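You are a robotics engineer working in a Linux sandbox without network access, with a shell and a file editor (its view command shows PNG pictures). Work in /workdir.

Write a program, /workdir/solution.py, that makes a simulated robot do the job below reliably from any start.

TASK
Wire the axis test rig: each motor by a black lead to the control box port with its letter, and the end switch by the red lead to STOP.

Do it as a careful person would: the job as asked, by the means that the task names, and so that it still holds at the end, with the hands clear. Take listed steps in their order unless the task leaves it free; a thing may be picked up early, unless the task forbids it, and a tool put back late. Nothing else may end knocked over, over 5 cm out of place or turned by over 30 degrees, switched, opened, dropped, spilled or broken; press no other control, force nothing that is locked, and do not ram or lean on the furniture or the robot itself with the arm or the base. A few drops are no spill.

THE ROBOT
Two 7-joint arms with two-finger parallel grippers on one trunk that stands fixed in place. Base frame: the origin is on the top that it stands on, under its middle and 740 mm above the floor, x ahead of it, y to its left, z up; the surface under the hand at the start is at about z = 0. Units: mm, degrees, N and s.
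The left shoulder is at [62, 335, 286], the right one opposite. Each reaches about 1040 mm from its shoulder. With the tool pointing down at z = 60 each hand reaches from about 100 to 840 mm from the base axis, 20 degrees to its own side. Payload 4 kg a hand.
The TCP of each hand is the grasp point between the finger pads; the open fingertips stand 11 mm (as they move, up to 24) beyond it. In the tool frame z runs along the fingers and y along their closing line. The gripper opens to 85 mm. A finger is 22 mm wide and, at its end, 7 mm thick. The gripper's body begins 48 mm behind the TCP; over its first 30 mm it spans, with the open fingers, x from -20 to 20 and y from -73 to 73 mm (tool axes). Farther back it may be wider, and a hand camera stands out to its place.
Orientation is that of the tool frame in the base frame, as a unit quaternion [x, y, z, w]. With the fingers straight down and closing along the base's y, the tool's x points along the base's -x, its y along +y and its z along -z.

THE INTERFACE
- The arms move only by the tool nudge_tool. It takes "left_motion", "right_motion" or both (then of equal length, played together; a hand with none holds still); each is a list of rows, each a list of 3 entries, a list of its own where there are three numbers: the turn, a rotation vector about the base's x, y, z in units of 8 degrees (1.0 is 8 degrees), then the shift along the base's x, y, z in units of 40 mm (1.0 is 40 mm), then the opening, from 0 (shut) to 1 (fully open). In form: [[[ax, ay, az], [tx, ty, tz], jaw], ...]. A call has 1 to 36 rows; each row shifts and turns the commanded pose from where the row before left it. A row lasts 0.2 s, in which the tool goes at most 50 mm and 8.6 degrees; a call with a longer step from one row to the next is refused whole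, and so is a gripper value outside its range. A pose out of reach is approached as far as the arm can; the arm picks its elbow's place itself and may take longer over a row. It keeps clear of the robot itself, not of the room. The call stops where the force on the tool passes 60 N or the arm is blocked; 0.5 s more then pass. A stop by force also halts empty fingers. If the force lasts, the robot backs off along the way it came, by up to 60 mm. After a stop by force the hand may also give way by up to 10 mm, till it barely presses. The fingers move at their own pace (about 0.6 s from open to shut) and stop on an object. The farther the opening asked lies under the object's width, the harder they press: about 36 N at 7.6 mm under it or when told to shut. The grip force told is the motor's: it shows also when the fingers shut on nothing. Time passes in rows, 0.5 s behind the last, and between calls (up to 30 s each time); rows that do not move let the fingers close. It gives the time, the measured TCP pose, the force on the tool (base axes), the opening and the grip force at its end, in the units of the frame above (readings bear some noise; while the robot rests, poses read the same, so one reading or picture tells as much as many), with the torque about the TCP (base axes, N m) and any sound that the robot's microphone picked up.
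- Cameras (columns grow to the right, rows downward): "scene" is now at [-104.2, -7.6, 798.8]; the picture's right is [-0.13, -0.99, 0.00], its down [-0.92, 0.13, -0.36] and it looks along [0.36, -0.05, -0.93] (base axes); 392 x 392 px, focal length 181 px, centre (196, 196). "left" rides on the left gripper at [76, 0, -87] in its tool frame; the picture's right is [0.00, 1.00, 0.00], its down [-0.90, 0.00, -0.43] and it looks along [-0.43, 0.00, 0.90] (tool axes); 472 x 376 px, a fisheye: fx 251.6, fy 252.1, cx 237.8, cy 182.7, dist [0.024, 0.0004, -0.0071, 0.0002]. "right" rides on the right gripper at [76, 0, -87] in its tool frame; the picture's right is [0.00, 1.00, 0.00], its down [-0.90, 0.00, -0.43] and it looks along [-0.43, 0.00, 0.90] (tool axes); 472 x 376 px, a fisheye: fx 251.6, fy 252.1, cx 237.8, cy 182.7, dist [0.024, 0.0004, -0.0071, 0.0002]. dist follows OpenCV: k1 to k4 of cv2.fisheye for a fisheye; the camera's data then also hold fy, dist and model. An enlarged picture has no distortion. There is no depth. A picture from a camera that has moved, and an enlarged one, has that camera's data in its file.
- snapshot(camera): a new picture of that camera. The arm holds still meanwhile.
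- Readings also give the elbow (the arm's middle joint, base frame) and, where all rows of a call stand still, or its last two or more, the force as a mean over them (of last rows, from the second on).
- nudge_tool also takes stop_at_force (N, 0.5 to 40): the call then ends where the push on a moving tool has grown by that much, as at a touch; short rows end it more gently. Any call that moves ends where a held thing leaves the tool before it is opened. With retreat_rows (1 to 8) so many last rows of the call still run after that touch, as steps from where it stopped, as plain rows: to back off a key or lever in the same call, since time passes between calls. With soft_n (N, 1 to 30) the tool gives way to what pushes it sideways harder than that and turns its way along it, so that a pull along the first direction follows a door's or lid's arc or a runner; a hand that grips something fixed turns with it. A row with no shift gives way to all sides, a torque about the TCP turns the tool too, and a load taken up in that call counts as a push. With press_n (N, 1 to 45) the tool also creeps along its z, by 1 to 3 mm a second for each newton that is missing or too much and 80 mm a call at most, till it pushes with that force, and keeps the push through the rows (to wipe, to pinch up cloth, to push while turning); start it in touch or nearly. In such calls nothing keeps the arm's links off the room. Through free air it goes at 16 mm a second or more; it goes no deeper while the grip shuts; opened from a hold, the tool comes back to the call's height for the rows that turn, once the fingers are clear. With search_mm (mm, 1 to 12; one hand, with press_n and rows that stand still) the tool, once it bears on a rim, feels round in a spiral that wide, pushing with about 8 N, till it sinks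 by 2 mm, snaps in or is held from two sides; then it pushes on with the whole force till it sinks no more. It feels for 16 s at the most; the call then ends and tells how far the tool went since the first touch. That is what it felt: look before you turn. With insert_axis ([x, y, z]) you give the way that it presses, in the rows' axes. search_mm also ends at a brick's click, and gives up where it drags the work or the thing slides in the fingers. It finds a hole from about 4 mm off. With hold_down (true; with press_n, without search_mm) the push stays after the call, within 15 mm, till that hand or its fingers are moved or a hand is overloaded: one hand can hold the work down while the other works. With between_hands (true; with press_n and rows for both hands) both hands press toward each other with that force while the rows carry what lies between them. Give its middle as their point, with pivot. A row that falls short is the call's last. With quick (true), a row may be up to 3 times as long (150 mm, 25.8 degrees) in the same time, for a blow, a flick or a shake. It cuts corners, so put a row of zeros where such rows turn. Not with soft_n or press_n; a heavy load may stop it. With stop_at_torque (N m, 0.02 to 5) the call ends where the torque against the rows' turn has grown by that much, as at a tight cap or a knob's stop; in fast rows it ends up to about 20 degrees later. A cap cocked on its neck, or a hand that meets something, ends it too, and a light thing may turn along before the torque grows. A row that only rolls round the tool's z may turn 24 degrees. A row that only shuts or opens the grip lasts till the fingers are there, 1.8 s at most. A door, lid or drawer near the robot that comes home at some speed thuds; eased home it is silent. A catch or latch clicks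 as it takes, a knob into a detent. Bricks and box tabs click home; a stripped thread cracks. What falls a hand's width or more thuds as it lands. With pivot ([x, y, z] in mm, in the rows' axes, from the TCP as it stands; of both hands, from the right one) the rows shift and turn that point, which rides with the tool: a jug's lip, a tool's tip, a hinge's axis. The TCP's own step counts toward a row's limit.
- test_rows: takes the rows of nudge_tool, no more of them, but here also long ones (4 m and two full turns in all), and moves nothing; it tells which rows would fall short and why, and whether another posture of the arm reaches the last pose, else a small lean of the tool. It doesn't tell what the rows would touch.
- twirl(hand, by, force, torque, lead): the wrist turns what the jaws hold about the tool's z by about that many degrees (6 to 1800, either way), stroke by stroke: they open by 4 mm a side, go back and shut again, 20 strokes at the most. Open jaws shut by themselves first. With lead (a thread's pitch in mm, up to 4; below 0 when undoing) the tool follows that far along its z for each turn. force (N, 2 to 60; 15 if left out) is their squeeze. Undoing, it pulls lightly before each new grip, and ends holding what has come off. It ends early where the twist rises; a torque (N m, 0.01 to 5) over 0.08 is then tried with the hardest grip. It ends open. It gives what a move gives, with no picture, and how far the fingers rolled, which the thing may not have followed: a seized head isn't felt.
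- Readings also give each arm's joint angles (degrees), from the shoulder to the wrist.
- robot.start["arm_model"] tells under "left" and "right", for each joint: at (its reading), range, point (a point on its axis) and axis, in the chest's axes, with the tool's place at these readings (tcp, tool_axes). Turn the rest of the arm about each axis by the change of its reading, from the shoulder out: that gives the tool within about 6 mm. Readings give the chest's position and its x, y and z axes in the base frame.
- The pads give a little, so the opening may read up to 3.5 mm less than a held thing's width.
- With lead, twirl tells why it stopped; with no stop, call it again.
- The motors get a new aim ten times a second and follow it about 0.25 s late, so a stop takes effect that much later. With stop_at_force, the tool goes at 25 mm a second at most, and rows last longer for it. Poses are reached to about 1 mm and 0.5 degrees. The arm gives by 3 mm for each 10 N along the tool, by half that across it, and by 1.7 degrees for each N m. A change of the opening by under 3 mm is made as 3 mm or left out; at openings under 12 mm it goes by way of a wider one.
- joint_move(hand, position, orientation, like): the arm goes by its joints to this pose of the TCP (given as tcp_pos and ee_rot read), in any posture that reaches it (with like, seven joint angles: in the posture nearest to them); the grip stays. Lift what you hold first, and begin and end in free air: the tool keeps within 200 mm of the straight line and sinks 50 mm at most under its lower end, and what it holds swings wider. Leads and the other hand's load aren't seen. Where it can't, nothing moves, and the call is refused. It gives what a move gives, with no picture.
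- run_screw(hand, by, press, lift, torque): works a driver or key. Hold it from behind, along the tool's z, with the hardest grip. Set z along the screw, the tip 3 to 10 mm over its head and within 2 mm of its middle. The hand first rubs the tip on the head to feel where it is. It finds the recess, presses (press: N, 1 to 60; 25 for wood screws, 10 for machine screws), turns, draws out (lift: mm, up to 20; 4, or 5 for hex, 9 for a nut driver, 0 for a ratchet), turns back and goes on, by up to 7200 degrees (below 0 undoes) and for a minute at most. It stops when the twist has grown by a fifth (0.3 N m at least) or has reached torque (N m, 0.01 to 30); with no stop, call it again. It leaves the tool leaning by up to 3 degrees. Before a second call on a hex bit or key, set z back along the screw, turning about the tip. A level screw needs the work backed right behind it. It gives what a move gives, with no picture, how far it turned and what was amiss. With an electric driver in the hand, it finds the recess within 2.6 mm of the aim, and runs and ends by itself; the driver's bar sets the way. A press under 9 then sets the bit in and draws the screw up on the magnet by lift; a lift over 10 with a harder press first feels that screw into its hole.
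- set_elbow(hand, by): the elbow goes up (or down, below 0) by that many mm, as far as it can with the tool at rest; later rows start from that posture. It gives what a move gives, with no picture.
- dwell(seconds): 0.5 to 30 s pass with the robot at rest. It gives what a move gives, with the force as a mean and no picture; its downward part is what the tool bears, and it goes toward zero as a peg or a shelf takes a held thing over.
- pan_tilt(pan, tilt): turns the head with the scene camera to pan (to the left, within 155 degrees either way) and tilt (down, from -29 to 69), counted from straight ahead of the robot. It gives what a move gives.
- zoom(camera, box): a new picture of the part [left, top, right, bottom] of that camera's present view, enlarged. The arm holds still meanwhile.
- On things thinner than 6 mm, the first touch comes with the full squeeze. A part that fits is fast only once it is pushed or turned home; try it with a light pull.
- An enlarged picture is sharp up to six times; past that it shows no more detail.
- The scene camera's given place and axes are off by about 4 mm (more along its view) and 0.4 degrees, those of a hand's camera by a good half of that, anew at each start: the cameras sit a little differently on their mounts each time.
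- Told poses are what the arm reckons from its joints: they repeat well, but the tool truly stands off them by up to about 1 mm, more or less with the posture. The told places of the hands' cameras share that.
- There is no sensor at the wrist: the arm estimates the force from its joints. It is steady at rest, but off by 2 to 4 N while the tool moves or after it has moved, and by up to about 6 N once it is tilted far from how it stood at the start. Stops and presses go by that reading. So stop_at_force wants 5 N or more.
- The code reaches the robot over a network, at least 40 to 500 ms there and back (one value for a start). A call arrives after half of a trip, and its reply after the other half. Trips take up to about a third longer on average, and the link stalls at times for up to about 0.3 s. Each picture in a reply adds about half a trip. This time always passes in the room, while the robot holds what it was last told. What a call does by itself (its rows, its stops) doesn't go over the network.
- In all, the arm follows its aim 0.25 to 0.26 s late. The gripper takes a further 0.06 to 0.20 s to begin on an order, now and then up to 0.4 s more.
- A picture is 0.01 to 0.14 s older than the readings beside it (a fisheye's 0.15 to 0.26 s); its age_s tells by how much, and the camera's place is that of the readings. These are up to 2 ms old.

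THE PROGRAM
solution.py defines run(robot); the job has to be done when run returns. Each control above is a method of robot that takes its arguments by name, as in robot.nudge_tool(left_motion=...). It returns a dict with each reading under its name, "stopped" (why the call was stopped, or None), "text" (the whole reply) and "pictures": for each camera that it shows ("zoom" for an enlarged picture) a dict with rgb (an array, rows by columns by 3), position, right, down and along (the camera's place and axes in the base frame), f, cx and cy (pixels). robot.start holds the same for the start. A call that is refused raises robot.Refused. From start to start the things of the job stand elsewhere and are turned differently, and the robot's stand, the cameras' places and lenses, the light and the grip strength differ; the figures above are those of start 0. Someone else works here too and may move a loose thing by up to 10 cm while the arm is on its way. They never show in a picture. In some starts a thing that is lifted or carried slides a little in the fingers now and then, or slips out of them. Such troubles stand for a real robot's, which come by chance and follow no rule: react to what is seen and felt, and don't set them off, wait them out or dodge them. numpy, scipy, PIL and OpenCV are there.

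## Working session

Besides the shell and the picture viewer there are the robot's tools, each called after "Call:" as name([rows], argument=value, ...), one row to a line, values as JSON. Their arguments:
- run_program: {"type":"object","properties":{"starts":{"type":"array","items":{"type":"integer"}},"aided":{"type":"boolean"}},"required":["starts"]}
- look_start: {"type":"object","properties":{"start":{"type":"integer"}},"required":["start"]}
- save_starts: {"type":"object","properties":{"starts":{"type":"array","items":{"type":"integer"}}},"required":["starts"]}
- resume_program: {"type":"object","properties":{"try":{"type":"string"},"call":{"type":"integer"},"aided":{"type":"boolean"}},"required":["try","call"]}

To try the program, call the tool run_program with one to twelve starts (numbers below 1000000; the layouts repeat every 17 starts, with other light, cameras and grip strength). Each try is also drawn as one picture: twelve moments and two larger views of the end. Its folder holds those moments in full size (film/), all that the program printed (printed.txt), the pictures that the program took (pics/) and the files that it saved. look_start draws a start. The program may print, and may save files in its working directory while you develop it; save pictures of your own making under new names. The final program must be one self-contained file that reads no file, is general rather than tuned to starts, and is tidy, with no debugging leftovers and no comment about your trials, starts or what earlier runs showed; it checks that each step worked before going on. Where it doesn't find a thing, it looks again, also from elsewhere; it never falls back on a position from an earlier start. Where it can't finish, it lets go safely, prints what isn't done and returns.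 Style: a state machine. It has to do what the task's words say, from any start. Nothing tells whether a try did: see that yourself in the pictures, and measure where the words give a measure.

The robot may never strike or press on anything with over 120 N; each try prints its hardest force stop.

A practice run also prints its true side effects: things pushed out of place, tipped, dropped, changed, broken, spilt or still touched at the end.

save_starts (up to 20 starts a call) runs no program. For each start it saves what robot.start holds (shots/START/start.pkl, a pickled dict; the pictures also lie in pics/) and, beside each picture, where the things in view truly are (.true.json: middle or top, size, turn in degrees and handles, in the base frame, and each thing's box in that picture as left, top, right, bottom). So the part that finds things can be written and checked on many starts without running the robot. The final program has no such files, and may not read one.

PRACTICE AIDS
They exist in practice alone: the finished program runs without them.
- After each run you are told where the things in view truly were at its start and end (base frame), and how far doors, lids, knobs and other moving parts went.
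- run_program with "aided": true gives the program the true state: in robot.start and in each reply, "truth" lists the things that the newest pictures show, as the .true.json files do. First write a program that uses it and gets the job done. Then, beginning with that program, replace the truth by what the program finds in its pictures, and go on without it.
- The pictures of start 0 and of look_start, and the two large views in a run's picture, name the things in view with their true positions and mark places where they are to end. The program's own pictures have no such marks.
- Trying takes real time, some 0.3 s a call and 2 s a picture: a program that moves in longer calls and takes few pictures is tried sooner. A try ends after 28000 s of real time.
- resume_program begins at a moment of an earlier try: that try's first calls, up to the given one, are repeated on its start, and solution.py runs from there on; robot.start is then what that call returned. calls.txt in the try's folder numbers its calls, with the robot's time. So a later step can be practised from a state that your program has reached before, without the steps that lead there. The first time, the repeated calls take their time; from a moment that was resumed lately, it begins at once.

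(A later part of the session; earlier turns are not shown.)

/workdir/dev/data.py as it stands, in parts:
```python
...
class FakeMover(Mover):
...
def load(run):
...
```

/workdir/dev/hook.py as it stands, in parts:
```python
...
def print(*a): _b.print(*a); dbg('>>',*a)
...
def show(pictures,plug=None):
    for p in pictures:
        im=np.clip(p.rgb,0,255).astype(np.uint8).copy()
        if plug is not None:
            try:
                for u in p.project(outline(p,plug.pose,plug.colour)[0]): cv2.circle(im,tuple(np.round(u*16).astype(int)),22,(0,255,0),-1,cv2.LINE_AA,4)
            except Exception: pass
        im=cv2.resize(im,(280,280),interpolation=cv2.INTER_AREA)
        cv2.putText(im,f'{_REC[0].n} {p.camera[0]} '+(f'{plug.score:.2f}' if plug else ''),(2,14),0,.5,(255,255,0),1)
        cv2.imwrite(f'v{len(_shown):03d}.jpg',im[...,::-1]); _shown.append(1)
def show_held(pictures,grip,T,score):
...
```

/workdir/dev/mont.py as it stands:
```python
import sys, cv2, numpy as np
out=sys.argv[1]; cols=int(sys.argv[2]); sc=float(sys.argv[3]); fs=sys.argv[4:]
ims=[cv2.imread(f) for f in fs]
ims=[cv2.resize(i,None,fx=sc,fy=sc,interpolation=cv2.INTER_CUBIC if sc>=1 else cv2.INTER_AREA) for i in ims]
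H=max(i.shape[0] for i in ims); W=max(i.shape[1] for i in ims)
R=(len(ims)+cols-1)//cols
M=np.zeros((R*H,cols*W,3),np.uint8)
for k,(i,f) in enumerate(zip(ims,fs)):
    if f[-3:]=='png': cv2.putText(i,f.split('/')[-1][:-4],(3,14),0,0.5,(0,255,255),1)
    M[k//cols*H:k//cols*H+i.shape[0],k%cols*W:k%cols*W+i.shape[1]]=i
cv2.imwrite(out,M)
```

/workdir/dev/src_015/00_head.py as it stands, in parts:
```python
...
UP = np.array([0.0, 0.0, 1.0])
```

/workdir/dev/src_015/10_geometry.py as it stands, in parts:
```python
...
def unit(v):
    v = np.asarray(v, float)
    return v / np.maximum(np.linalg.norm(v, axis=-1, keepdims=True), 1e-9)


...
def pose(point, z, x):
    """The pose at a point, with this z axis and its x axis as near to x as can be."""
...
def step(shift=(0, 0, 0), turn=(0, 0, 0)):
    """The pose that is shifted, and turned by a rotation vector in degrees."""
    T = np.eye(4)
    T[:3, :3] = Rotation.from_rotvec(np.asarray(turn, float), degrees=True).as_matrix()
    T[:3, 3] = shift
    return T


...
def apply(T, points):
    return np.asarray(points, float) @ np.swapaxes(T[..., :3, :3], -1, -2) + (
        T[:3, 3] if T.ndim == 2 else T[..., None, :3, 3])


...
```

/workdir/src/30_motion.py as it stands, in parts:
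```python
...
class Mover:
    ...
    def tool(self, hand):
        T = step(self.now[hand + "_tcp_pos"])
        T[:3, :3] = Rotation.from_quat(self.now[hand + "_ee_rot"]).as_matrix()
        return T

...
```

Call:
run_program(starts=[5,4,13,3,0,1], aided=true)

```text
start 5: the program ran to its end; ended at 1654 s after 816 calls; force stops 0; side effects: none; picture: runs/017_start5/film.png
truly, at the start (base frame, mm): black motor lead middle [437.0, 81.0, 12.0]; motor plug middle [420.0, 176.0, 6.0], turned 41.0 degrees; motor plug middle [460.0, 176.0, 6.0], turned 15.0 degrees; black motor lead middle [577.0, 97.0, 16.0]; motor plug middle [512.0, 170.0, 6.0], turned -142.0 degrees; motor plug middle [548.0, 188.0, 6.0], turned 150.0 degrees; black motor lead middle [20.0, -217.0, 7.0]; motor plug middle [97.0, -171.0, 6.0], turned 86.0 degrees; motor plug middle [115.0, -208.0, 6.0], turned 1.0 degrees; red switch lead middle [396.0, 142.0, 4.0]; switch plug middle [347.0, 227.0, 6.0], turned -167.0 degrees; switch plug middle [385.0, 240.0, 6.0], turned 178.0 degrees; axis test rig middle [189.0, 51.0, 34.0], turned -80.0 degrees; orange t-shirt middle [245.0, -493.0, 30.0], its own corners (two of the hem, then the upper outer ends) [[266.0, -416.0, 2.0], [216.0, -482.0, 5.0], [159.0, -481.0, 1.0], [334.0, -438.0, 1.0]], the middle of its top edge [220.0, -591.0, 9.0], 18% lying open
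truly, at the end (base frame, mm): black motor lead middle [211.0, -45.0, 98.0]; motor plug middle [178.0, 11.0, 79.0], turned -80.0 degrees; motor plug middle [262.0, 33.0, 67.0], turned -80.0 degrees; black motor lead middle [199.0, 163.0, 142.0]; motor plug middle [250.0, 94.0, 67.0], turned -80.0 degrees; motor plug middle [153.0, 154.0, 79.0], turned -80.0 degrees; black motor lead middle [189.0, 50.0, 133.0]; motor plug middle [192.0, -58.0, 79.0], turned 100.0 degrees; motor plug middle [240.0, 152.0, 67.0], turned -78.0 degrees; red switch lead middle [233.0, 54.0, 88.0]; switch plug middle [156.0, 81.0, 61.0], turned -78.0 degrees; switch plug middle [273.0, -26.0, 67.0], turned 99.0 degrees; orange t-shirt middle [245.0, -493.0, 30.0], its own corners (two of the hem, then the upper outer ends) [[266.0, -416.0, 2.0], [216.0, -482.0, 5.0], [159.0, -481.0, 1.0], [334.0, -438.0, 1.0]], the middle of its top edge [220.0, -591.0, 9.0], 18% lying open; yellow towel middle [247.0, 506.0, 19.0], its own corners [[304.0, 453.0, 1.0], [344.0, 527.0, 1.0], [125.0, 539.0, 1.0], [177.0, 376.0, 1.0]], 27% lying open; orange terminal plug middle [312.0, 666.0, 18.0], turned -90.0 degrees; memory stick middle [268.0, 666.0, 28.0], turned -90.0 degrees
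pick_up: the fingers closed to 0.0 mm, not on the plug alone
pick_up: the fingers closed to 0.0 mm, not on the plug alone
All leads are wired.
cpu 207.5 calls 816

start 4: the program ran to its end; ended at 1267 s after 583 calls; force stops 0; side effects: none; picture: runs/017_start4/film.png
truly, at the start (base frame, mm): black motor lead middle [435.0, 142.0, 8.0]; motor plug middle [416.0, 237.0, 6.0], turned 46.0 degrees; motor plug middle [456.0, 237.0, 6.0], turned 23.0 degrees; black motor lead middle [518.0, 123.0, 5.0]; motor plug middle [512.0, 220.0, 6.0], turned 37.0 degrees; motor plug middle [552.0, 215.0, 6.0], turned 41.0 degrees; black motor lead middle [-4.0, -225.0, 10.0]; motor plug middle [79.0, -215.0, 6.0], turned 67.0 degrees; motor plug middle [87.0, -255.0, 6.0], turned -13.0 degrees; red switch lead middle [403.0, 58.0, 9.0]; switch plug middle [355.0, 144.0, 6.0], turned -173.0 degrees; switch plug middle [394.0, 155.0, 6.0], turned 110.0 degrees; axis test rig middle [180.0, 6.0, 34.0], turned -93.0 degrees; orange t-shirt middle [245.0, -443.0, 30.0], its own corners (two of the hem, then the upper outer ends) [[266.0, -366.0, 2.0], [216.0, -432.0, 5.0], [159.0, -431.0, 1.0], [334.0, -388.0, 1.0]], the middle of its top edge [220.0, -541.0, 9.0], 18% lying open
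truly, at the end (base frame, mm): black motor lead middle [189.0, 48.0, 96.0]; motor plug middle [167.0, 114.0, 79.0], turned 89.0 degrees; motor plug middle [249.0, 32.0, 67.0], turned -92.0 degrees; black motor lead middle [199.0, 2.0, 77.0]; motor plug middle [159.0, -30.0, 79.0], turned 86.0 degrees; motor plug middle [246.0, -27.0, 67.0], turned -94.0 degrees; black motor lead middle [-4.0, -225.0, 10.0]; motor plug middle [79.0, -215.0, 6.0], turned 67.0 degrees; motor plug middle [87.0, -255.0, 6.0], turned -13.0 degrees; red switch lead middle [213.0, -22.0, 146.0]; switch plug middle [153.0, 43.0, 61.0], turned 87.0 degrees; switch plug middle [244.0, -87.0, 67.0], turned -93.0 degrees; orange t-shirt middle [245.0, -443.0, 30.0], its own corners (two of the hem, then the upper outer ends) [[266.0, -366.0, 2.0], [216.0, -432.0, 5.0], [159.0, -431.0, 1.0], [334.0, -388.0, 1.0]], the middle of its top edge [220.0, -541.0, 9.0], 18% lying open; yellow towel middle [247.0, 556.0, 19.0], its own corners [[304.0, 503.0, 1.0], [344.0, 577.0, 1.0], [125.0, 589.0, 1.0], [177.0, 426.0, 1.0]], 27% lying open; orange terminal plug middle [312.0, 716.0, 18.0], turned -90.0 degrees; memory stick middle [268.0, 716.0, 28.0], turned -90.0 degrees
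measure: no way for the left arm: it found no way there; nothing moved
measure: the left arm did not arrive (out of reach)
measure: no way for the left arm: it found no way there; nothing moved
measure: the left arm did not arrive (out of reach)
measure: no way for the left arm: it found no way there; nothing moved
measure: the left arm did not arrive (out of reach)
measure: no way for the left arm: it found no way there; nothing moved
measure: no way for the left arm: it found no way there; nothing moved
measure: no way for the left arm: it found no way there; nothing moved
Not done: 2 plugs are not in their sockets.
cpu 175.6 calls 583

start 13: the program ran to its end; ended at 1217 s after 574 calls; force stops 0; side effects: none; picture: runs/017_start13/film.png
truly, at the start (base frame, mm): black motor lead middle [443.0, 181.0, 14.0]; motor plug middle [420.0, 276.0, 6.0], turned -177.0 degrees; motor plug middle [460.0, 276.0, 6.0], turned 131.0 degrees; black motor lead middle [475.0, 126.0, 9.0]; motor plug middle [490.0, 215.0, 6.0], turned 139.0 degrees; motor plug middle [529.0, 206.0, 6.0], turned 51.0 degrees; black motor lead middle [95.0, -185.0, 12.0]; motor plug middle [161.0, -126.0, 6.0], turned 166.0 degrees; motor plug middle [185.0, -159.0, 6.0], turned -29.0 degrees; red switch lead middle [308.0, 272.0, 12.0]; switch plug middle [338.0, 353.0, 6.0], turned 157.0 degrees; switch plug middle [375.0, 338.0, 6.0], turned 40.0 degrees; axis test rig middle [202.0, 81.0, 34.0], turned -77.0 degrees; orange t-shirt middle [245.0, -393.0, 30.0], its own corners (two of the hem, then the upper outer ends) [[266.0, -316.0, 2.0], [216.0, -382.0, 5.0], [159.0, -381.0, 1.0], [334.0, -338.0, 1.0]], the middle of its top edge [220.0, -491.0,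 9.0], 18% lying open
truly, at the end (base frame, mm): black motor lead middle [234.0, 13.0, 85.0]; motor plug middle [275.0, 68.0, 67.0], turned -77.0 degrees; motor plug middle [193.0, 42.0, 79.0], turned -77.0 degrees; black motor lead middle [285.0, 174.0, 48.0]; motor plug middle [313.0, 87.0, 9.0], turned 25.0 degrees; motor plug middle [262.0, 126.0, 67.0], turned 104.0 degrees; black motor lead middle [95.0, -185.0, 12.0]; motor plug middle [161.0, -126.0, 6.0], turned 166.0 degrees; motor plug middle [185.0, -159.0, 6.0], turned -29.0 degrees; red switch lead middle [308.0, 272.0, 12.0]; switch plug middle [338.0, 353.0, 6.0], turned 159.0 degrees; switch plug middle [375.0, 338.0, 6.0], turned 42.0 degrees; orange t-shirt middle [245.0, -393.0, 30.0], its own corners (two of the hem, then the upper outer ends) [[266.0, -316.0, 2.0], [216.0, -382.0, 5.0], [159.0, -381.0, 1.0], [334.0, -338.0, 1.0]], the middle of its top edge [220.0, -491.0, 9.0], 18% lying open; yellow towel middle [247.0, 606.0, 19.0], its own corners [[304.0, 553.0, 1.0], [344.0, 627.0, 1.0], [125.0, 639.0, 1.0], [177.0, 476.0, 1.0]], 27% lying open; orange terminal plug middle [312.0, 766.0, 18.0], turned -90.0 degrees; memory stick middle [268.0, 766.0, 28.0], turned -90.0 degrees
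choose: no white plug is to be had
choose: no white plug is to be had
choose: no white plug is to be had
choose: no white plug is to be had
choose: no white plug is to be had
choose: no white plug is to be had
choose: no white plug is to be had
choose: no white plug is to be had
choose: no white plug is to be had
Not done: 5 plugs are not in their sockets.
cpu 129.5 calls 574

start 3: the program ran to its end; ended at 1495 s after 717 calls; force stops 0; side effects: none; picture: runs/017_start3/film.png
truly, at the start (base frame, mm): black motor lead middle [466.0, -12.0, 5.0]; motor plug middle [424.0, 77.0, 6.0], turned 172.0 degrees; motor plug middle [463.0, 85.0, 6.0], turned 143.0 degrees; black motor lead middle [503.0, 7.0, 11.0]; motor plug middle [504.0, 106.0, 6.0], turned 124.0 degrees; motor plug middle [542.0, 95.0, 6.0], turned 117.0 degrees; black motor lead middle [6.0, -234.0, 5.0]; motor plug middle [84.0, -201.0, 6.0], turned 80.0 degrees; motor plug middle [101.0, -237.0, 6.0], turned 6.0 degrees; red switch lead middle [347.0, 47.0, 16.0]; switch plug middle [344.0, 131.0, 6.0], turned 177.0 degrees; switch plug middle [384.0, 127.0, 6.0], turned -5.0 degrees; axis test rig middle [196.0, 37.0, 34.0], turned -85.0 degrees
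truly, at the end (base frame, mm): black motor lead middle [183.0, -11.0, 84.0]; motor plug middle [266.0, 14.0, 67.0], turned -86.0 degrees; motor plug middle [183.0, 0.0, 80.0], turned 97.0 degrees; black motor lead middle [237.0, 110.0, 109.0]; motor plug middle [262.0, 74.0, 67.0], turned 94.0 degrees; motor plug middle [169.0, 143.0, 79.0], turned -86.0 degrees; black motor lead middle [255.0, 12.0, 114.0]; motor plug middle [256.0, 133.0, 67.0], turned -84.0 degrees; motor plug middle [188.0, -72.0, 79.0], turned -85.0 degrees; red switch lead middle [218.0, 25.0, 85.0]; switch plug middle [166.0, 71.0, 61.0], turned -86.0 degrees; switch plug middle [272.0, -46.0, 67.0], turned 95.0 degrees; orange t-shirt middle [245.0, -493.0, 30.0], its own corners (two of the hem, then the upper outer ends) [[266.0, -416.0, 2.0], [216.0, -482.0, 5.0], [159.0, -481.0, 1.0], [334.0, -438.0, 1.0]], the middle of its top edge [220.0, -591.0, 9.0], 18% lying open; yellow towel middle [247.0, 506.0, 19.0], its own corners [[304.0, 453.0, 1.0], [344.0, 527.0, 1.0], [125.0, 539.0, 1.0], [177.0, 376.0, 1.0]], 27% lying open; orange terminal plug middle [312.0, 666.0, 18.0], turned -90.0 degrees; memory stick middle [268.0, 666.0, 28.0], turned -90.0 degrees
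All leads are wired.
cpu 200.8 calls 717

start 0: the program ran to its end; ended at 1385 s after 712 calls; force stops 0; side effects: none; picture: runs/017_start0/film.png
truly, at the start (base frame, mm): black motor lead middle [63.0, -110.0, 11.0]; motor plug middle [75.0, -208.0, 6.0], turned -15.0 degrees; motor plug middle [35.0, -203.0, 6.0], turned 79.0 degrees; black motor lead middle [5.0, -199.0, 14.0]; motor plug middle [-49.0, -279.0, 6.0], turned -73.0 degrees; black motor lead middle [419.0, 231.0, 6.0]; motor plug middle [342.0, 173.0, 6.0], turned 161.0 degrees; motor plug middle [323.0, 209.0, 6.0], turned 161.0 degrees; red switch lead middle [178.0, -171.0, 13.0]; switch plug middle [164.0, -193.0, 6.0], turned 71.0 degrees; switch plug middle [126.0, -181.0, 6.0], turned 27.0 degrees; axis test rig middle [354.0, -158.0, 34.0], turned 101.0 degrees; yellow towel middle [253.0, -606.0, 19.0], its own corners [[196.0, -553.0, 1.0], [156.0, -627.0, 1.0], [375.0, -639.0, 1.0], [322.0, -476.0, 1.0]], 27% lying open
truly, at the end (base frame, mm): black motor lead middle [374.0, -193.0, 111.0]; motor plug middle [391.0, -261.0, 79.0], turned 101.0 degrees; motor plug middle [293.0, -200.0, 67.0], turned -77.0 degrees; black motor lead middle [121.0, -98.0, 4.0]; motor plug middle [53.0, -163.0, 10.0], turned -59.0 degrees; motor plug middle [35.0, -146.0, 11.0], turned -67.0 degrees; black motor lead middle [345.0, -180.0, 95.0]; motor plug middle [281.0, -142.0, 67.0], turned 99.0 degrees; motor plug middle [364.0, -119.0, 79.0], turned -78.0 degrees; red switch lead middle [320.0, -146.0, 106.0]; switch plug middle [309.0, -163.0, 99.0], turned 151.0 degrees; switch plug middle [271.0, -84.0, 68.0], turned 101.0 degrees; folded orange t-shirt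 middle [401.0, 613.0, 31.0], turned 91.0 degrees; folded orange t-shirt middle [395.0, 606.0, 10.0], turned 89.0 degrees; orange t-shirt middle [256.0, 393.0, 30.0], its own corners (two of the hem, then the upper outer ends) [[235.0, 316.0, 2.0], [284.0, 382.0, 5.0], [341.0, 381.0, 1.0], [166.0, 338.0, 1.0]], the middle of its top edge [280.0, 491.0, 9.0], 18% lying open; yellow towel middle [253.0, -606.0, 19.0], its own corners [[196.0, -553.0, 1.0], [156.0, -627.0, 1.0], [375.0, -639.0, 1.0], [322.0, -476.0, 1.0]], 27% lying open
measure: the left arm did not arrive (out of reach)
measure: the plug is not where it was seen
measure: the plug is not where it was seen
measure: the plug is not where it was seen
choose: no red plug is to be had
choose: no red plug is to be had
choose: no red plug is to be had
choose: no red plug is to be had
no way for the left arm: it found no way there; nothing moved
choose: no red plug is to be had
Not done: 3 plugs are not in their sockets.
cpu 172.6 calls 712

start 1: the program ran to its end; ended at 1290 s after 713 calls; force stops 0; side effects: none; picture: runs/017_start1/film.png
truly, at the start (base frame, mm): black motor lead middle [49.0, 176.0, 17.0]; motor plug middle [77.0, 83.0, 6.0], turned -123.0 degrees; motor plug middle [38.0, 86.0, 6.0], turned 117.0 degrees; black motor lead middle [-31.0, 189.0, 17.0]; motor plug middle [-9.0, 95.0, 6.0], turned 10.0 degrees; black motor lead middle [475.0, 512.0, 5.0]; motor plug middle [385.0, 477.0, 6.0], turned 145.0 degrees; motor plug middle [377.0, 515.0, 6.0], turned 149.0 degrees; red switch lead middle [173.0, 21.0, 11.0]; switch plug middle [156.0, -6.0, 6.0], turned 68.0 degrees; switch plug middle [118.0, 8.0, 6.0], turned 57.0 degrees; axis test rig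 middle [364.0, 182.0, 34.0], turned 112.0 degrees; orange t-shirt middle [256.0, 693.0, 30.0], its own corners (two of the hem, then the upper outer ends) [[235.0, 616.0, 2.0], [284.0, 682.0, 5.0], [341.0, 681.0, 1.0], [166.0, 638.0, 1.0]], the middle of its top edge [280.0, 791.0, 9.0], 18% lying open
truly, at the end (base frame, mm): black motor lead middle [379.0, 142.0, 134.0]; motor plug middle [313.0, 128.0, 67.0], turned 112.0 degrees; motor plug middle [421.0, 88.0, 79.0], turned 113.0 degrees; black motor lead middle [-31.0, 189.0, 17.0]; motor plug middle [-9.0, 95.0, 6.0], turned 10.0 degrees; black motor lead middle [337.0, 250.0, 94.0]; motor plug middle [367.0, 221.0, 79.0], turned 111.0 degrees; motor plug middle [290.0, 183.0, 67.0], turned -66.0 degrees; red switch lead middle [254.0, 222.0, 78.0]; switch plug middle [263.0, 235.0, 73.0], turned -135.0 degrees; switch plug middle [249.0, 190.0, 19.0], turned -171.0 degrees; red fuse middle [272.0, -518.0, 16.0], turned 90.0 degrees; blue fuse middle [272.0, -466.0, 16.0], turned 90.0 degrees; memory stick middle [232.0, -466.0, 28.0], turned 90.0 degrees; grey relay middle [232.0, -518.0, 23.0], turned 90.0 degrees; green terminal plug middle [188.0, -518.0, 18.0], turned 90.0 degrees
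pick_up: no way for the right arm: it found no way there; nothing moved
no way for the left arm: it found no way there; nothing moved
choose: no red plug is to be had
choose: no red plug is to be had
choose: no red plug is to be had
choose: no red plug is to be had
choose: no red plug is to be had
choose: no red plug is to be had
choose: no red plug is to be had
no way for the left arm: it found no way there; nothing moved
choose: no red plug is to be had
Not done: 3 plugs are not in their sockets.
cpu 179.2 calls 713
```

```bash
cd /workdir; cat > dev/ins.py <<'P'
import sys,re
for run in sys.argv[1:]:
    cur=''
    for l in open(f'/workdir/{run}/debug.txt'):
        l=l.strip()
        if l.startswith('STATE aim_plug'):
            if cur: print(cur)
            cur=run.split('start')[1]+' '
        elif l.startswith('FIT held') and "',)" in l: cur+=re.sub(r"FIT held \('(.)\w+',\) ",r'\1',l).replace('.]',']').replace('. ',' ').replace('  ',' ')+' '
        elif l.startswith('SLOTSCORE'): cur+='s%.2f '%float(l.split()[1])
        elif l.startswith('TOUCH'): cur+='T'+re.sub(r'\s+',' ',l[6:])+' '
        elif l.startswith('PUSH'): cur+=re.sub(r'\s+',' ',l[5:].replace(' {} ','').replace(" {'search_mm': 3.5} ",'S').replace(' False','').replace(' True','!'))+' '
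        elif l.startswith('SNAG'): cur+=l+' '
    print(cur)
P
python dev/ins.py runs/017_start*
```

```text
0 r[75 65 64] [ 0 0 -0] [ 0.1 0 -0 ] s0.99 T[ 0.5 -0.3 -6.6] 12[ 0.5 -0.3 -6.2] 20S[ 2.6 -0.7 -4.4] 25[ 2. -0.2 0.1]! 
0 r[78 68 66] [-0.1 0 -0 ] [-0.1 0 -0 ] s0.99 T[ 0.4 0.2 -6.3] 12[ 0.4 0.2 -5.8] 20S[ 0.3 -2.5 0.1]! 
0 r[74 64 63] [ 0 0 -0] [0 0.1 0 ] s0.99 T[ 0.2 0.1 -5.9] 12[ 0.1 -0.1 -4.4] 25[ 0.5 -0.1 -0.1]! 
0 l[70 59 57] [-0.1 -0 -0.1] [-0 0 -0] s0.99 T[-0.2 -0.1 -6.6] 12[-0.1 -0. -6. ] 20S[-0.5 0.9 -4.3] 25[-0.4 0.6 0.5]! 
0 r[84 76 74] [-0 -0 0] [ 0.2 0.2 -0.1] s0.86 T[ 0.4 -0.2 -6. ] 12[ 0.2 -0.3 -4.9] 25[ 0. -0.5 0.2]! SNAG [ 1.9 -0.7  2.9] SNAG [0.7 0.5 0.2] 
1 r[78 68 67] [-0 -0 -0] [-0.1 -0.1 0 ] s0.99 T[ 0.1 0.2 -6.5] 12[-0.1 0.1 -5.9] 20S[-0.1 -0.7 0.4]! 
1 l[72 62 60] [ 0 -0 -0] [-0.1 0.1 -0 ] s0.99 T[ 0.4 0.2 -4.9] 12[ 0.7 -0.1 -3.8] 25[ 0.3 -0.1 0.8]! 
1 l[77 68 66] [-0.1 0 -0.1] [-0  0.1 0 ] s0.99 T[-0.2 -0.5 -5.2] 12[-0.2 -0.5 -5.2] 25[ 0.6 -0.1 -2.7] 35[ 0.9 -0.3 3.8]! 
1 r[71 61 60] [-0 -0 -0] [ 0 -0.1 -0 ] s0.99 T[-0. -0.3 -5.9] 12[-0.1 -0.5 -5.6] 20S[-0.4 0.7 -5.2] 25[-0.3 -0.1 0.9]! 
1 r[52 73 71] [-1.2 -0.1 -1.4] [-0.4 -0.9 0.7] s0.98 T[ 1.1 -0.2 -5.6] 12[ 3.2 0.8 -2.7] 25[3.6 1. 5.4] 35[3.9 0.8 5.6] 45[4.2 0.9 5.9] 
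13 r[75 64 61] [-0 -0 -0] [-0.1 -0.1 -0 ] s0.99 T[ 0.3 -0.3 -4.9] 12[ 0.3 -0.1 -4.3] 25[0.3 0.2 0.2]! 
13 l[74 73 73] [-0.1 -0.1 -0.1] [-0  0.1 -0 ] s0.93 T[-0.7 -0.5 -7.7] 12[-0.9 -0.3 -7.7] 20S[ 0.4 -0.5 -4.3] 25[ 0.5 -0.6 -0.4]! 
13 r[77 67 67] [ 0 -0.1 0 ] [ 0.1 0.1 -0 ] s0.99 T[ 0.6 -0.2 -6.4] 12[ 0.1 -0.1 -4.6] 25[ 0.2 -0.4 0.1]! 
3 r[80 69 68] [-0 -0.1 -0.1] [-0.2 0.1 0 ] s0.99 T[ 1.2 0.7 -7.8] 12[ 1.1 0.6 -7.7] 20S[ 2.4 -2.2 -5. ] 25[ 2.2 -2. -1.1]! 
3 l[74 64 63] [-0 -0 -0] [ 0.1 0 -0 ] s0.65 T[ 1. -0.7 -11.6] 12[ 1.6 -3. -10.9] 20S[ 0.3 -0.4 -0.1]! SNAG [-0.3  0.8  1.7] SNAG [0.2 1.3 1.1] 
3 r[79 69 68] [-0.1 -0.1 -0 ] [-0 -0.1 -0.1] s0.99 T[ 0.4 0. -6.4] 12[ 0.3 -0. -6.4] 20S[ 1.2 0.1 -5.5] 25[ 0.9 -0.1 -0.2]! 
3 r[74 70 69] [ 0.1 -0  0.1] [-0.1 -0  0 ] s0.98 T[-0. -0.2 -7.1] 12[ 0.1 0. -7. ] 20S[ 0.4 -0.9 -0. ]! 
3 r[86 75 73] [-0 0 0] [ 0.1 0.1 -0 ] s0.97 T[ 0.4 -0.3 -4.6] 12[ 0.4 -0.3 -4.5] 25[ 0.4 -0.2 -0.2]! 
3 l[89 79 77] [-0 -0 -0] [-0  0.2 0 ] s0.98 T[ 0. -0.2 -4.6] 12[ 0.1 -0.2 -3.8] 25[ 0. -0.3 0.2]! 
3 r[69 61 65] [-0.1 -0 -0 ] [-0.1 -0  0 ] s0.99 T[ 0.8 0.2 -8.1] 12[ 0.7 0.2 -7.6] 20S[ 1.1 -0.5 -6.1] 25[ 1.2 -0.4 -0.3]! 
3 r[78 70 68] [ 0.2 -0  0.1] [-0  0.3 0 ] s0.98 T[ 0.1 0.2 -7.1] 12[-0.1 0.2 -6.5] 20S[ 1.8 -1.2 -4.4] 25[ 1.7 -0.9 -0.3]! 
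4 r[81 70 69] [-0 -0 -0] [-0  0  0.1] s0.99 T[ 0.1 -0.1 -5.9] 12[-0.3 0. -4.2] 25[0.2 0.3 0.5]! 
4 l[84 73 72] [ 0.1 -0  0 ] [ 0.1 -0.1 -0.1] s0.98 T[-0.3 0. -6.6] 12[-0.2 -0.1 -6.1] 20S[ 1.4 1.3 -4.2] 25[1.2 1.2 0.1]! 
4 r[73 63 62] [ 0 -0 -0] [-0.1 0.1 0 ] s0.99 T[ 0. -0.1 -4.3] 12[ 0.1 0. -4.1] 25[0.5 0.2 0.9]! 
4 r[68 59 58] [-0.1 0.1 -0.1] [ 0.1 0.1 -0.1] s0.99 T[-1.1 -0.3 -5.4] 12[-0.8 -0.1 -4.9] 25[-0.5 -0. 1.2]! 
4 r[88 79 77] [-0  0 -0.1] [-0.1 0.3 -0 ] s0.98 T[ 0.1 -0.1 -5. ] 12[ 0.2 0.1 -4.3] 25[0.3 0.3 0.8]! 
4 l[91 81 80] [-0 -0 0] [-0 -0 0] s0.98 T[-0.4 -0.1 -4. ] 12[-0.3 -0.2 -3.5] 25[-0.4 -0.1 1.3]! 
5 r[76 66 65] [-0.1 -0 -0.1] [-0.2 0.2 0.1] s0.99 T[-0.1 0.5 -6.7] 12[-0.3 0.2 -5.2] 25[-0.1 0.2 1.2]! 
5 l[80 69 67] [ 0 -0 0] [-0.1 0 -0 ] s0.99 T[-0. -0.1 -7.7] 12[ 0.3 -0.1 -6.1] 20S[-0.7 -2.5 -4.8] 25[ 0.5 -2.8 -3.4] 35[ 1. -2.1 1.3]! 
5 r[67 64 62] [0 0.1 0 ] [-0.1 0  0 ] s0.99 T[ 0.7 0.1 -5.9] 12[ 0.8 -0.1 -4.6] 25[0.7 0.5 0.6]! 
5 r[70 66 64] [-0 0 -0] [ 0 -0 0] s0.98 T[-0. -0.2 -5.4] 12[ 0. -0.1 -3.7] 25[-0. 0.2 1.1]! 
5 r[78 79 78] [ 0.9 -0.1 -0.7] [ 0.2 1.9 -0.3] s0.97 T[ 0.1 -0.3 -5.9] 12[ 0.1 -0.5 -4.4] 25[ 0.5 -0.2 -0. ]! 
5 r[87 77 75] [ 0 -0 0] [-0.1 0.2 -0 ] s0.98 T[-1.5 0.2 -4.2] 12[-0.7 0.1 0.5]! 
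5 r[75 68 67] [-0 -0.1 -0 ] [-0.2 0.1 -0 ] s0.99 T[ 0.2 0.4 -5.8] 12[ 0.2 0.3 -3.7] 25[-0. 0.3 0.9]! SNAG [-1.4 -2.5 -6. ] SNAG [-0.6 -4.7 -5.6] 
5 r[64 64 63] [-0.2 -0.1 -0.2] [-0.1 0.4 0 ] s0.77 T[ 0.3 0.4 -8. ] 12[ 0.2 0. -8.1] 20S[-0.6 -1.3 -4.7] 25[-0.6 -1.3 -0.3]! SNAG [ 0.   5.  -3.9] SNAG [ 0.6  5.4 -2. ] 
```

```bash
cd /workdir; cat > dev/st.sh <<'P'
#!/bin/bash
# states of a run with call numbers
awk '/^  #/{n=substr($1,2)} /^STATE/{printf "%s:%s ",n,$2} /^>>/{printf "[%s] ",substr($0,4,60)} END{print ""}' /workdir/runs/$1/debug.txt | sed 's/hand_over/ho/g; s/survey/sv/g; s/[0-9]*:choose //g; s/[0-9]*:recover //g; s/aim_plug/aim/g; s/measure/me/g; s/pick_up/pu/g; s/present/pr/g; s/insert/in/g; s/release/rel/g'
P
chmod +x dev/st.sh; cat > dev/dn.py <<'P'
# dn.py run first last : debug views whose call number lies in the range
import sys,re,subprocess,glob,cv2,numpy as np
run,a,b=sys.argv[1],int(sys.argv[2]),int(sys.argv[3]); cols=int(sys.argv[4]) if len(sys.argv)>4 else 6
fs=sorted(glob.glob(f'/workdir/runs/{run}/v*.jpg'))
fs=[f for f in fs if '_' in f.split('/')[-1] and a<=int(f.split('_')[-1][:-4])<=b] if '_' in fs[0].split('/')[-1] else fs[a:b]
subprocess.run(['python','/workdir/dev/mont.py','/workdir/dev/a.png',str(cols),'1']+fs)
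P
sed -i "s/f'v{len(_shown):03d}.jpg'/f'v{len(_shown):03d}_{_REC[0].n}.jpg'/" dev/hook.py
for s in 0 1 13 4; do dev/st.sh 017_start$s; ls runs/017_start$s/v*.jpg | wc -l; done; python dev/dn.py 017_start13 8 32
```

```text
:find_rig 54:sv 62:me 70:pu 80:pr 85:ho 103:carry 113:aim 116:in 124:rel 128:sv 139:me 147:pu 157:pr 163:ho 180:carry 182:aim 185:in 190:rel 194:sv 205:me [me: the left arm did not arrive (out of reach)] 212:sv 220:me [me: the plug is not where it was seen] 233:sv 241:me [me: the plug is not where it was seen] 254:sv 262:me [me: the plug is not where it was seen] 275:sv 283:me 291:pu 301:lay_down 307:sv 318:me 326:pu 336:pr 341:ho 359:carry 369:aim 372:in 378:rel 382:sv 393:me 401:pu 411:pr 416:ho 434:carry 436:aim 439:in 449:rel 453:sv 464:me 472:pu 482:pr 486:ho 504:carry 514:aim 517:in 525:rel 540:sv 551:search [choose: no red plug is to be had] 575:sv 583:search [choose: no red plug is to be had] 612:sv 620:search [choose: no red plug is to be had] 646:sv 654:search [choose: no red plug is to be had] 679:sv 687:search [no way for the left arm: it found no way there; nothing move] [choose: no red plug is to be had] [Not done: 3 plugs are not in their sockets.] [cpu 172.6 calls 712] 
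58
:find_rig 49:sv 57:me 66:pu 76:pr 81:ho 99:carry 108:aim 111:in 116:rel 120:sv 131:me 139:pu 149:pr 154:ho 171:carry 173:aim 176:in 183:rel 187:sv 198:me 206:pu 216:pr 221:ho 238:carry 247:aim 250:in 258:rel 262:sv 273:me 281:pu [pu: no way for the right arm: it found no way there; no] 287:sv 295:me 303:pu 313:pr 318:ho 336:carry 338:aim 341:in 351:rel 355:sv 366:me 374:pu 384:pr 389:ho 407:carry 417:aim 420:in 433:rel 437:sv 448:search [no way for the left arm: it found no way there; nothing move] [choose: no red plug is to be had] 475:sv 483:search [choose: no red plug is to be had] 511:sv 519:search [choose: no red plug is to be had] 544:sv 552:search [choose: no red plug is to be had] 576:sv 584:search [choose: no red plug is to be had] 613:sv 621:search [choose: no red plug is to be had] 647:sv 655:search [choose: no red plug is to be had] 680:sv 688:search [no way for the left arm: it found no way there; nothing move] [choose: no red plug is to be had] [Not done: 3 plugs are not in their sockets.] [cpu 179.2 calls 713] 
51
:find_rig 49:sv 57:me 65:pu 75:pr 80:ho 98:carry 107:aim 110:in 118:rel 122:sv 133:me 141:pu 151:pr 156:ho 174:carry 176:aim 179:in 188:rel 192:sv 203:me 211:pu 221:pr 226:ho 244:carry 254:aim 257:in 265:rel 269:sv 280:search [choose: no white plug is to be had] 304:sv 312:search [choose: no white plug is to be had] 338:sv 346:search [choose: no white plug is to be had] 372:sv 380:search [choose: no white plug is to be had] 406:sv 414:search [choose: no white plug is to be had] 438:sv 446:search [choose: no white plug is to be had] 475:sv 483:search [choose: no white plug is to be had] 509:sv 517:search [choose: no white plug is to be had] 542:sv 550:search [choose: no white plug is to be had] [Not done: 5 plugs are not in their sockets.] [cpu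 129.5 calls 574] 
33
:find_rig 53:sv 61:me 69:pu 79:pr 84:ho 102:carry 111:aim 114:in 122:rel 126:sv 137:me 145:pu 155:pr 160:ho 178:carry 180:aim 183:in 191:rel 195:sv 206:me 214:pu 224:pr 228:ho 246:carry 255:aim 258:in 265:rel 269:sv 280:me 288:pu 298:pr 303:ho 321:carry 323:aim 326:in 334:rel 338:sv 349:me 357:pu 367:pr 372:ho 390:carry 399:aim 402:in 409:rel 413:sv 423:me 431:pu 441:pr 446:ho 464:carry 466:aim 469:in 475:rel 479:sv 489:me [me: no way for the left arm: it found no way there; not] 492:sv 499:me [me: the left arm did not arrive (out of reach)] 507:sv 515:me [me: no way for the left arm: it found no way there; not] 517:sv 524:me [me: the left arm did not arrive (out of reach)] 531:sv 539:me [me: no way for the left arm: it found no way there; not] 541:sv 548:me [me: the left arm did not arrive (out of reach)] 555:sv 563:me [me: no way for the left arm: it found no way there; not] 565:sv 572:me [me: no way for the left arm: it found no way there; not] 574:sv 581:me [me: no way for the left arm: it found no way there; not] [Not done: 2 plugs are not in their sockets.] [cpu 175.6 calls 583] 
57
```

View /workdir/dev/a.png

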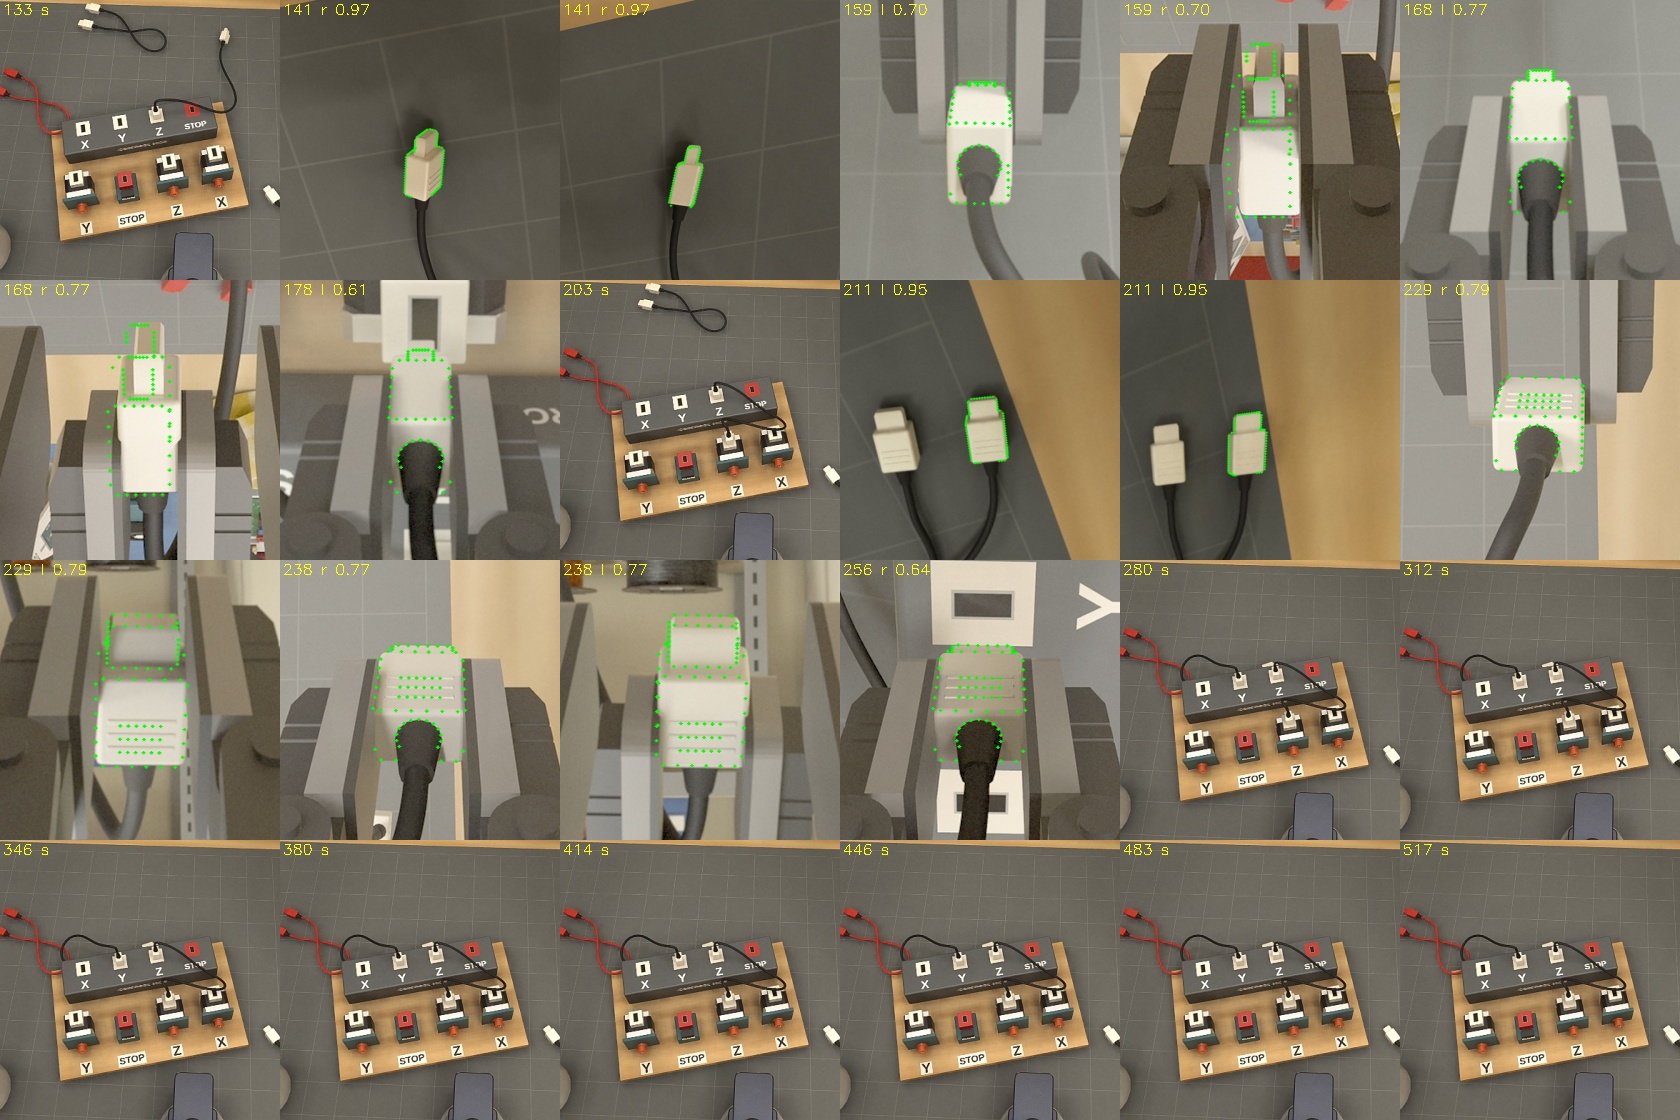

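```bash
cd /workdir; cat > dev/land.py <<'P'
exec(open('/workdir/dev/data.py').read())
import re
for run in sys.argv[1:]:
    start,log=pickle.load(open(f'{run}/log.pkl','rb'))
    n=0; st=[]
    for l in open(f'{run}/debug.txt'):
        m=re.match(r'  #(\d+)',l)
        if m: n=int(m.group(1))
        if l.startswith('STATE'): st.append((n,l.split()[1]))
    for (a,s),(b,s2) in zip(st,st[1:]):
        if s!='carry' or s2!='aim_plug': continue
        moves=[(k,r) for name,k,r in log[a:b] if name=='nudge_tool']
        hand='left' if 'left_motion' in moves[0][0] else 'right'
        prev=[r for name,k,r in log[:a] if not isinstance(r,str) and 'left_tcp_pos' in r][-1]
        T=FakeMover(prev).tool(hand)
        if T[2,3]<380: continue
        path=[]
        for k,r in moves:
            for turn,shift,_ in k[hand+'_motion']:
                T=T.copy(); T[:3,:3]=step(turn=8*np.array(turn))[:3,:3]@T[:3,:3]; T[:3,3]+=40*np.array(shift); path.append(T)
        path=np.array(path); o=path[np.argmin(np.abs(path[:,2,3]-300))]
        t0=[r['truth'] for name,k,r in log[:a] if name=='zoom'][-1]
        t1=[r['truth'] for name,k,r in log[b:] if name=='zoom'][0]
        P0=[np.array(t['centre']) for t in t0 if t['name'].endswith('plug')]
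        hang=[p for p in P0 if 95<p[2]<380]
        new=[t for t in t1 if t['name'].endswith('plug') and min(norm(t['centre']-p) for p in P0)>15 and norm(t['centre']-T[:3,3])>45 and abs(t['centre'][1])<560]
        port=T[:3,3]; d=unit((o[:3,3]-port)*[1,1,0]); F=pose(port*[1,1,0],UP,d)
        H=FakeMover(prev).tool(hand)
        print(run.split('/')[-1],a,hand[0],'over',apply(inv(F),o[:3,3])[:1].round(),'toolx',np.round(np.degrees(np.arctan2(*(T[:3,0]@F[:3,1::-1])))),'hang',[apply(inv(pose(H[:3,3],UP,H[:3,0]+H[:3,2])),p).round().tolist() for p in hang],'mate',[(apply(inv(F),t['centre']).round().tolist(),t['tilt']) for t in new])
P
python dev/land.py runs/015_start* runs/017_start*
```

```text
015_start10 94 r over [217.] toolx -44.0 hang [[-56.0, 11.0, -288.0]] mate [([145.0, 54.0, 10.0], 84)]
015_start10 228 r over [217.] toolx -46.0 hang [[-55.0, -9.0, -282.0]] mate [([116.0, 5.0, 9.0], 85)]
015_start10 395 r over [186.] toolx 123.0 hang [[-56.0, 16.0, -296.0]] mate [([130.0, -65.0, 12.0], 69)]
015_start13 91 r over [185.] toolx 123.0 hang [[-64.0, -17.0, -286.0]] mate [([176.0, -1.0, 9.0], 82)]
015_start3 94 r over [185.] toolx 124.0 hang [[-53.0, -14.0, -294.0]] mate [([217.0, -16.0, 11.0], 82)]
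015_start3 352 r over [185.] toolx 124.0 hang [[-60.0, -11.0, -292.0]] mate [([235.0, -27.0, 12.0], 77)]
015_start3 485 r over [193.] toolx -104.0 hang [[-45.0, 16.0, -216.0]] mate [([84.0, 35.0, 17.0], 41)]
015_start4 95 r over [192.] toolx 103.0 hang [[-60.0, 11.0, -285.0]] mate [([164.0, -34.0, 8.0], 83)]
015_start5 93 r over [184.] toolx 123.0 hang [[-57.0, 17.0, -290.0]] mate [([152.0, -72.0, 9.0], 66)]
015_start7 94 r over [201.] toolx -83.0 hang [[-5.0, 10.0, -145.0]] mate [([42.0, 6.0, 16.0], 45)]
015_start7 387 r over [202.] toolx -83.0 hang [[-67.0, -7.0, -206.0]] mate [([118.0, 70.0, 17.0], 46)]
017_start0 103 r over [175.] toolx 169.0 hang [[-54.0, 4.0, -288.0]] mate [([204.0, 51.0, 8.0], 90)]
017_start0 359 r over [176.] toolx 167.0 hang [[-48.0, 14.0, -278.0]] mate [([208.0, -33.0, 7.0], 80)]
017_start0 504 r over [175.] toolx 170.0 hang [] mate [([-3.0, -21.0, 68.0], 68)]
017_start1 99 r over [178.] toolx -146.0 hang [[-55.0, 7.0, -295.0]] mate [([217.0, 15.0, 11.0], 69)]
017_start1 238 l over [217.] toolx 43.0 hang [[-41.0, -20.0, -284.0]] mate [([103.0, -32.0, 6.0], 87)]
017_start1 407 r over [144.] toolx -124.0 hang [[4.0, 27.0, -94.0]] mate [([38.0, 9.0, 37.0], 44)]
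017_start13 98 r over [185.] toolx 125.0 hang [[-58.0, -12.0, -289.0]] mate [([224.0, -42.0, 10.0], 81)]
017_start13 244 r over [217.] toolx -44.0 hang [[-55.0, 21.0, -279.0]] mate [([86.0, 14.0, 10.0], 78)]
017_start3 100 r over [185.] toolx 125.0 hang [[-56.0, -12.0, -294.0]] mate [([216.0, -35.0, 11.0], 83)]
017_start3 253 r over [217.] toolx -44.0 hang [[-60.0, -5.0, -286.0]] mate [([137.0, 9.0, 15.0], 59)]
017_start3 433 r over [193.] toolx -103.0 hang [[-45.0, 16.0, -218.0]] mate [([117.0, 33.0, 13.0], 59)]
017_start3 574 r over [185.] toolx 125.0 hang [[-64.0, 0.0, -211.0]] mate [([152.0, -54.0, 8.0], 89)]
017_start4 102 r over [193.] toolx 104.0 hang [[-53.0, 14.0, -288.0]] mate [([142.0, -49.0, 11.0], 82)]
017_start4 246 r over [185.] toolx 125.0 hang [[-59.0, 18.0, -286.0]] mate [([174.0, -56.0, 9.0], 66)]
017_start4 390 r over [202.] toolx 83.0 hang [[-49.0, 14.0, -289.0]] mate [([117.0, -28.0, 7.0], 87)]
017_start5 97 r over [185.] toolx 124.0 hang [[-54.0, 17.0, -289.0]] mate [([165.0, -63.0, 9.0], 70)]
017_start5 242 r over [185.] toolx 125.0 hang [[-57.0, -22.0, -293.0]] mate [([229.0, -25.0, 11.0], 78)]
017_start5 390 r over [201.] toolx -83.0 hang [[-49.0, 14.0, -286.0]] mate [([171.0, 45.0, 8.0], 79)]
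017_start5 534 r over [185.] toolx 125.0 hang [[-60.0, 24.0, -280.0]] mate [([144.0, -9.0, 11.0], 61)]
```

```bash
cd /workdir; python dev/mont.py dev/a.png 6 1 $(ls runs/017_start0/v*.jpg | sed -n '17,26p;47,54p') $(ls runs/017_start1/v*.jpg | sed -n '33,44p')
```

```text
(no output)
```

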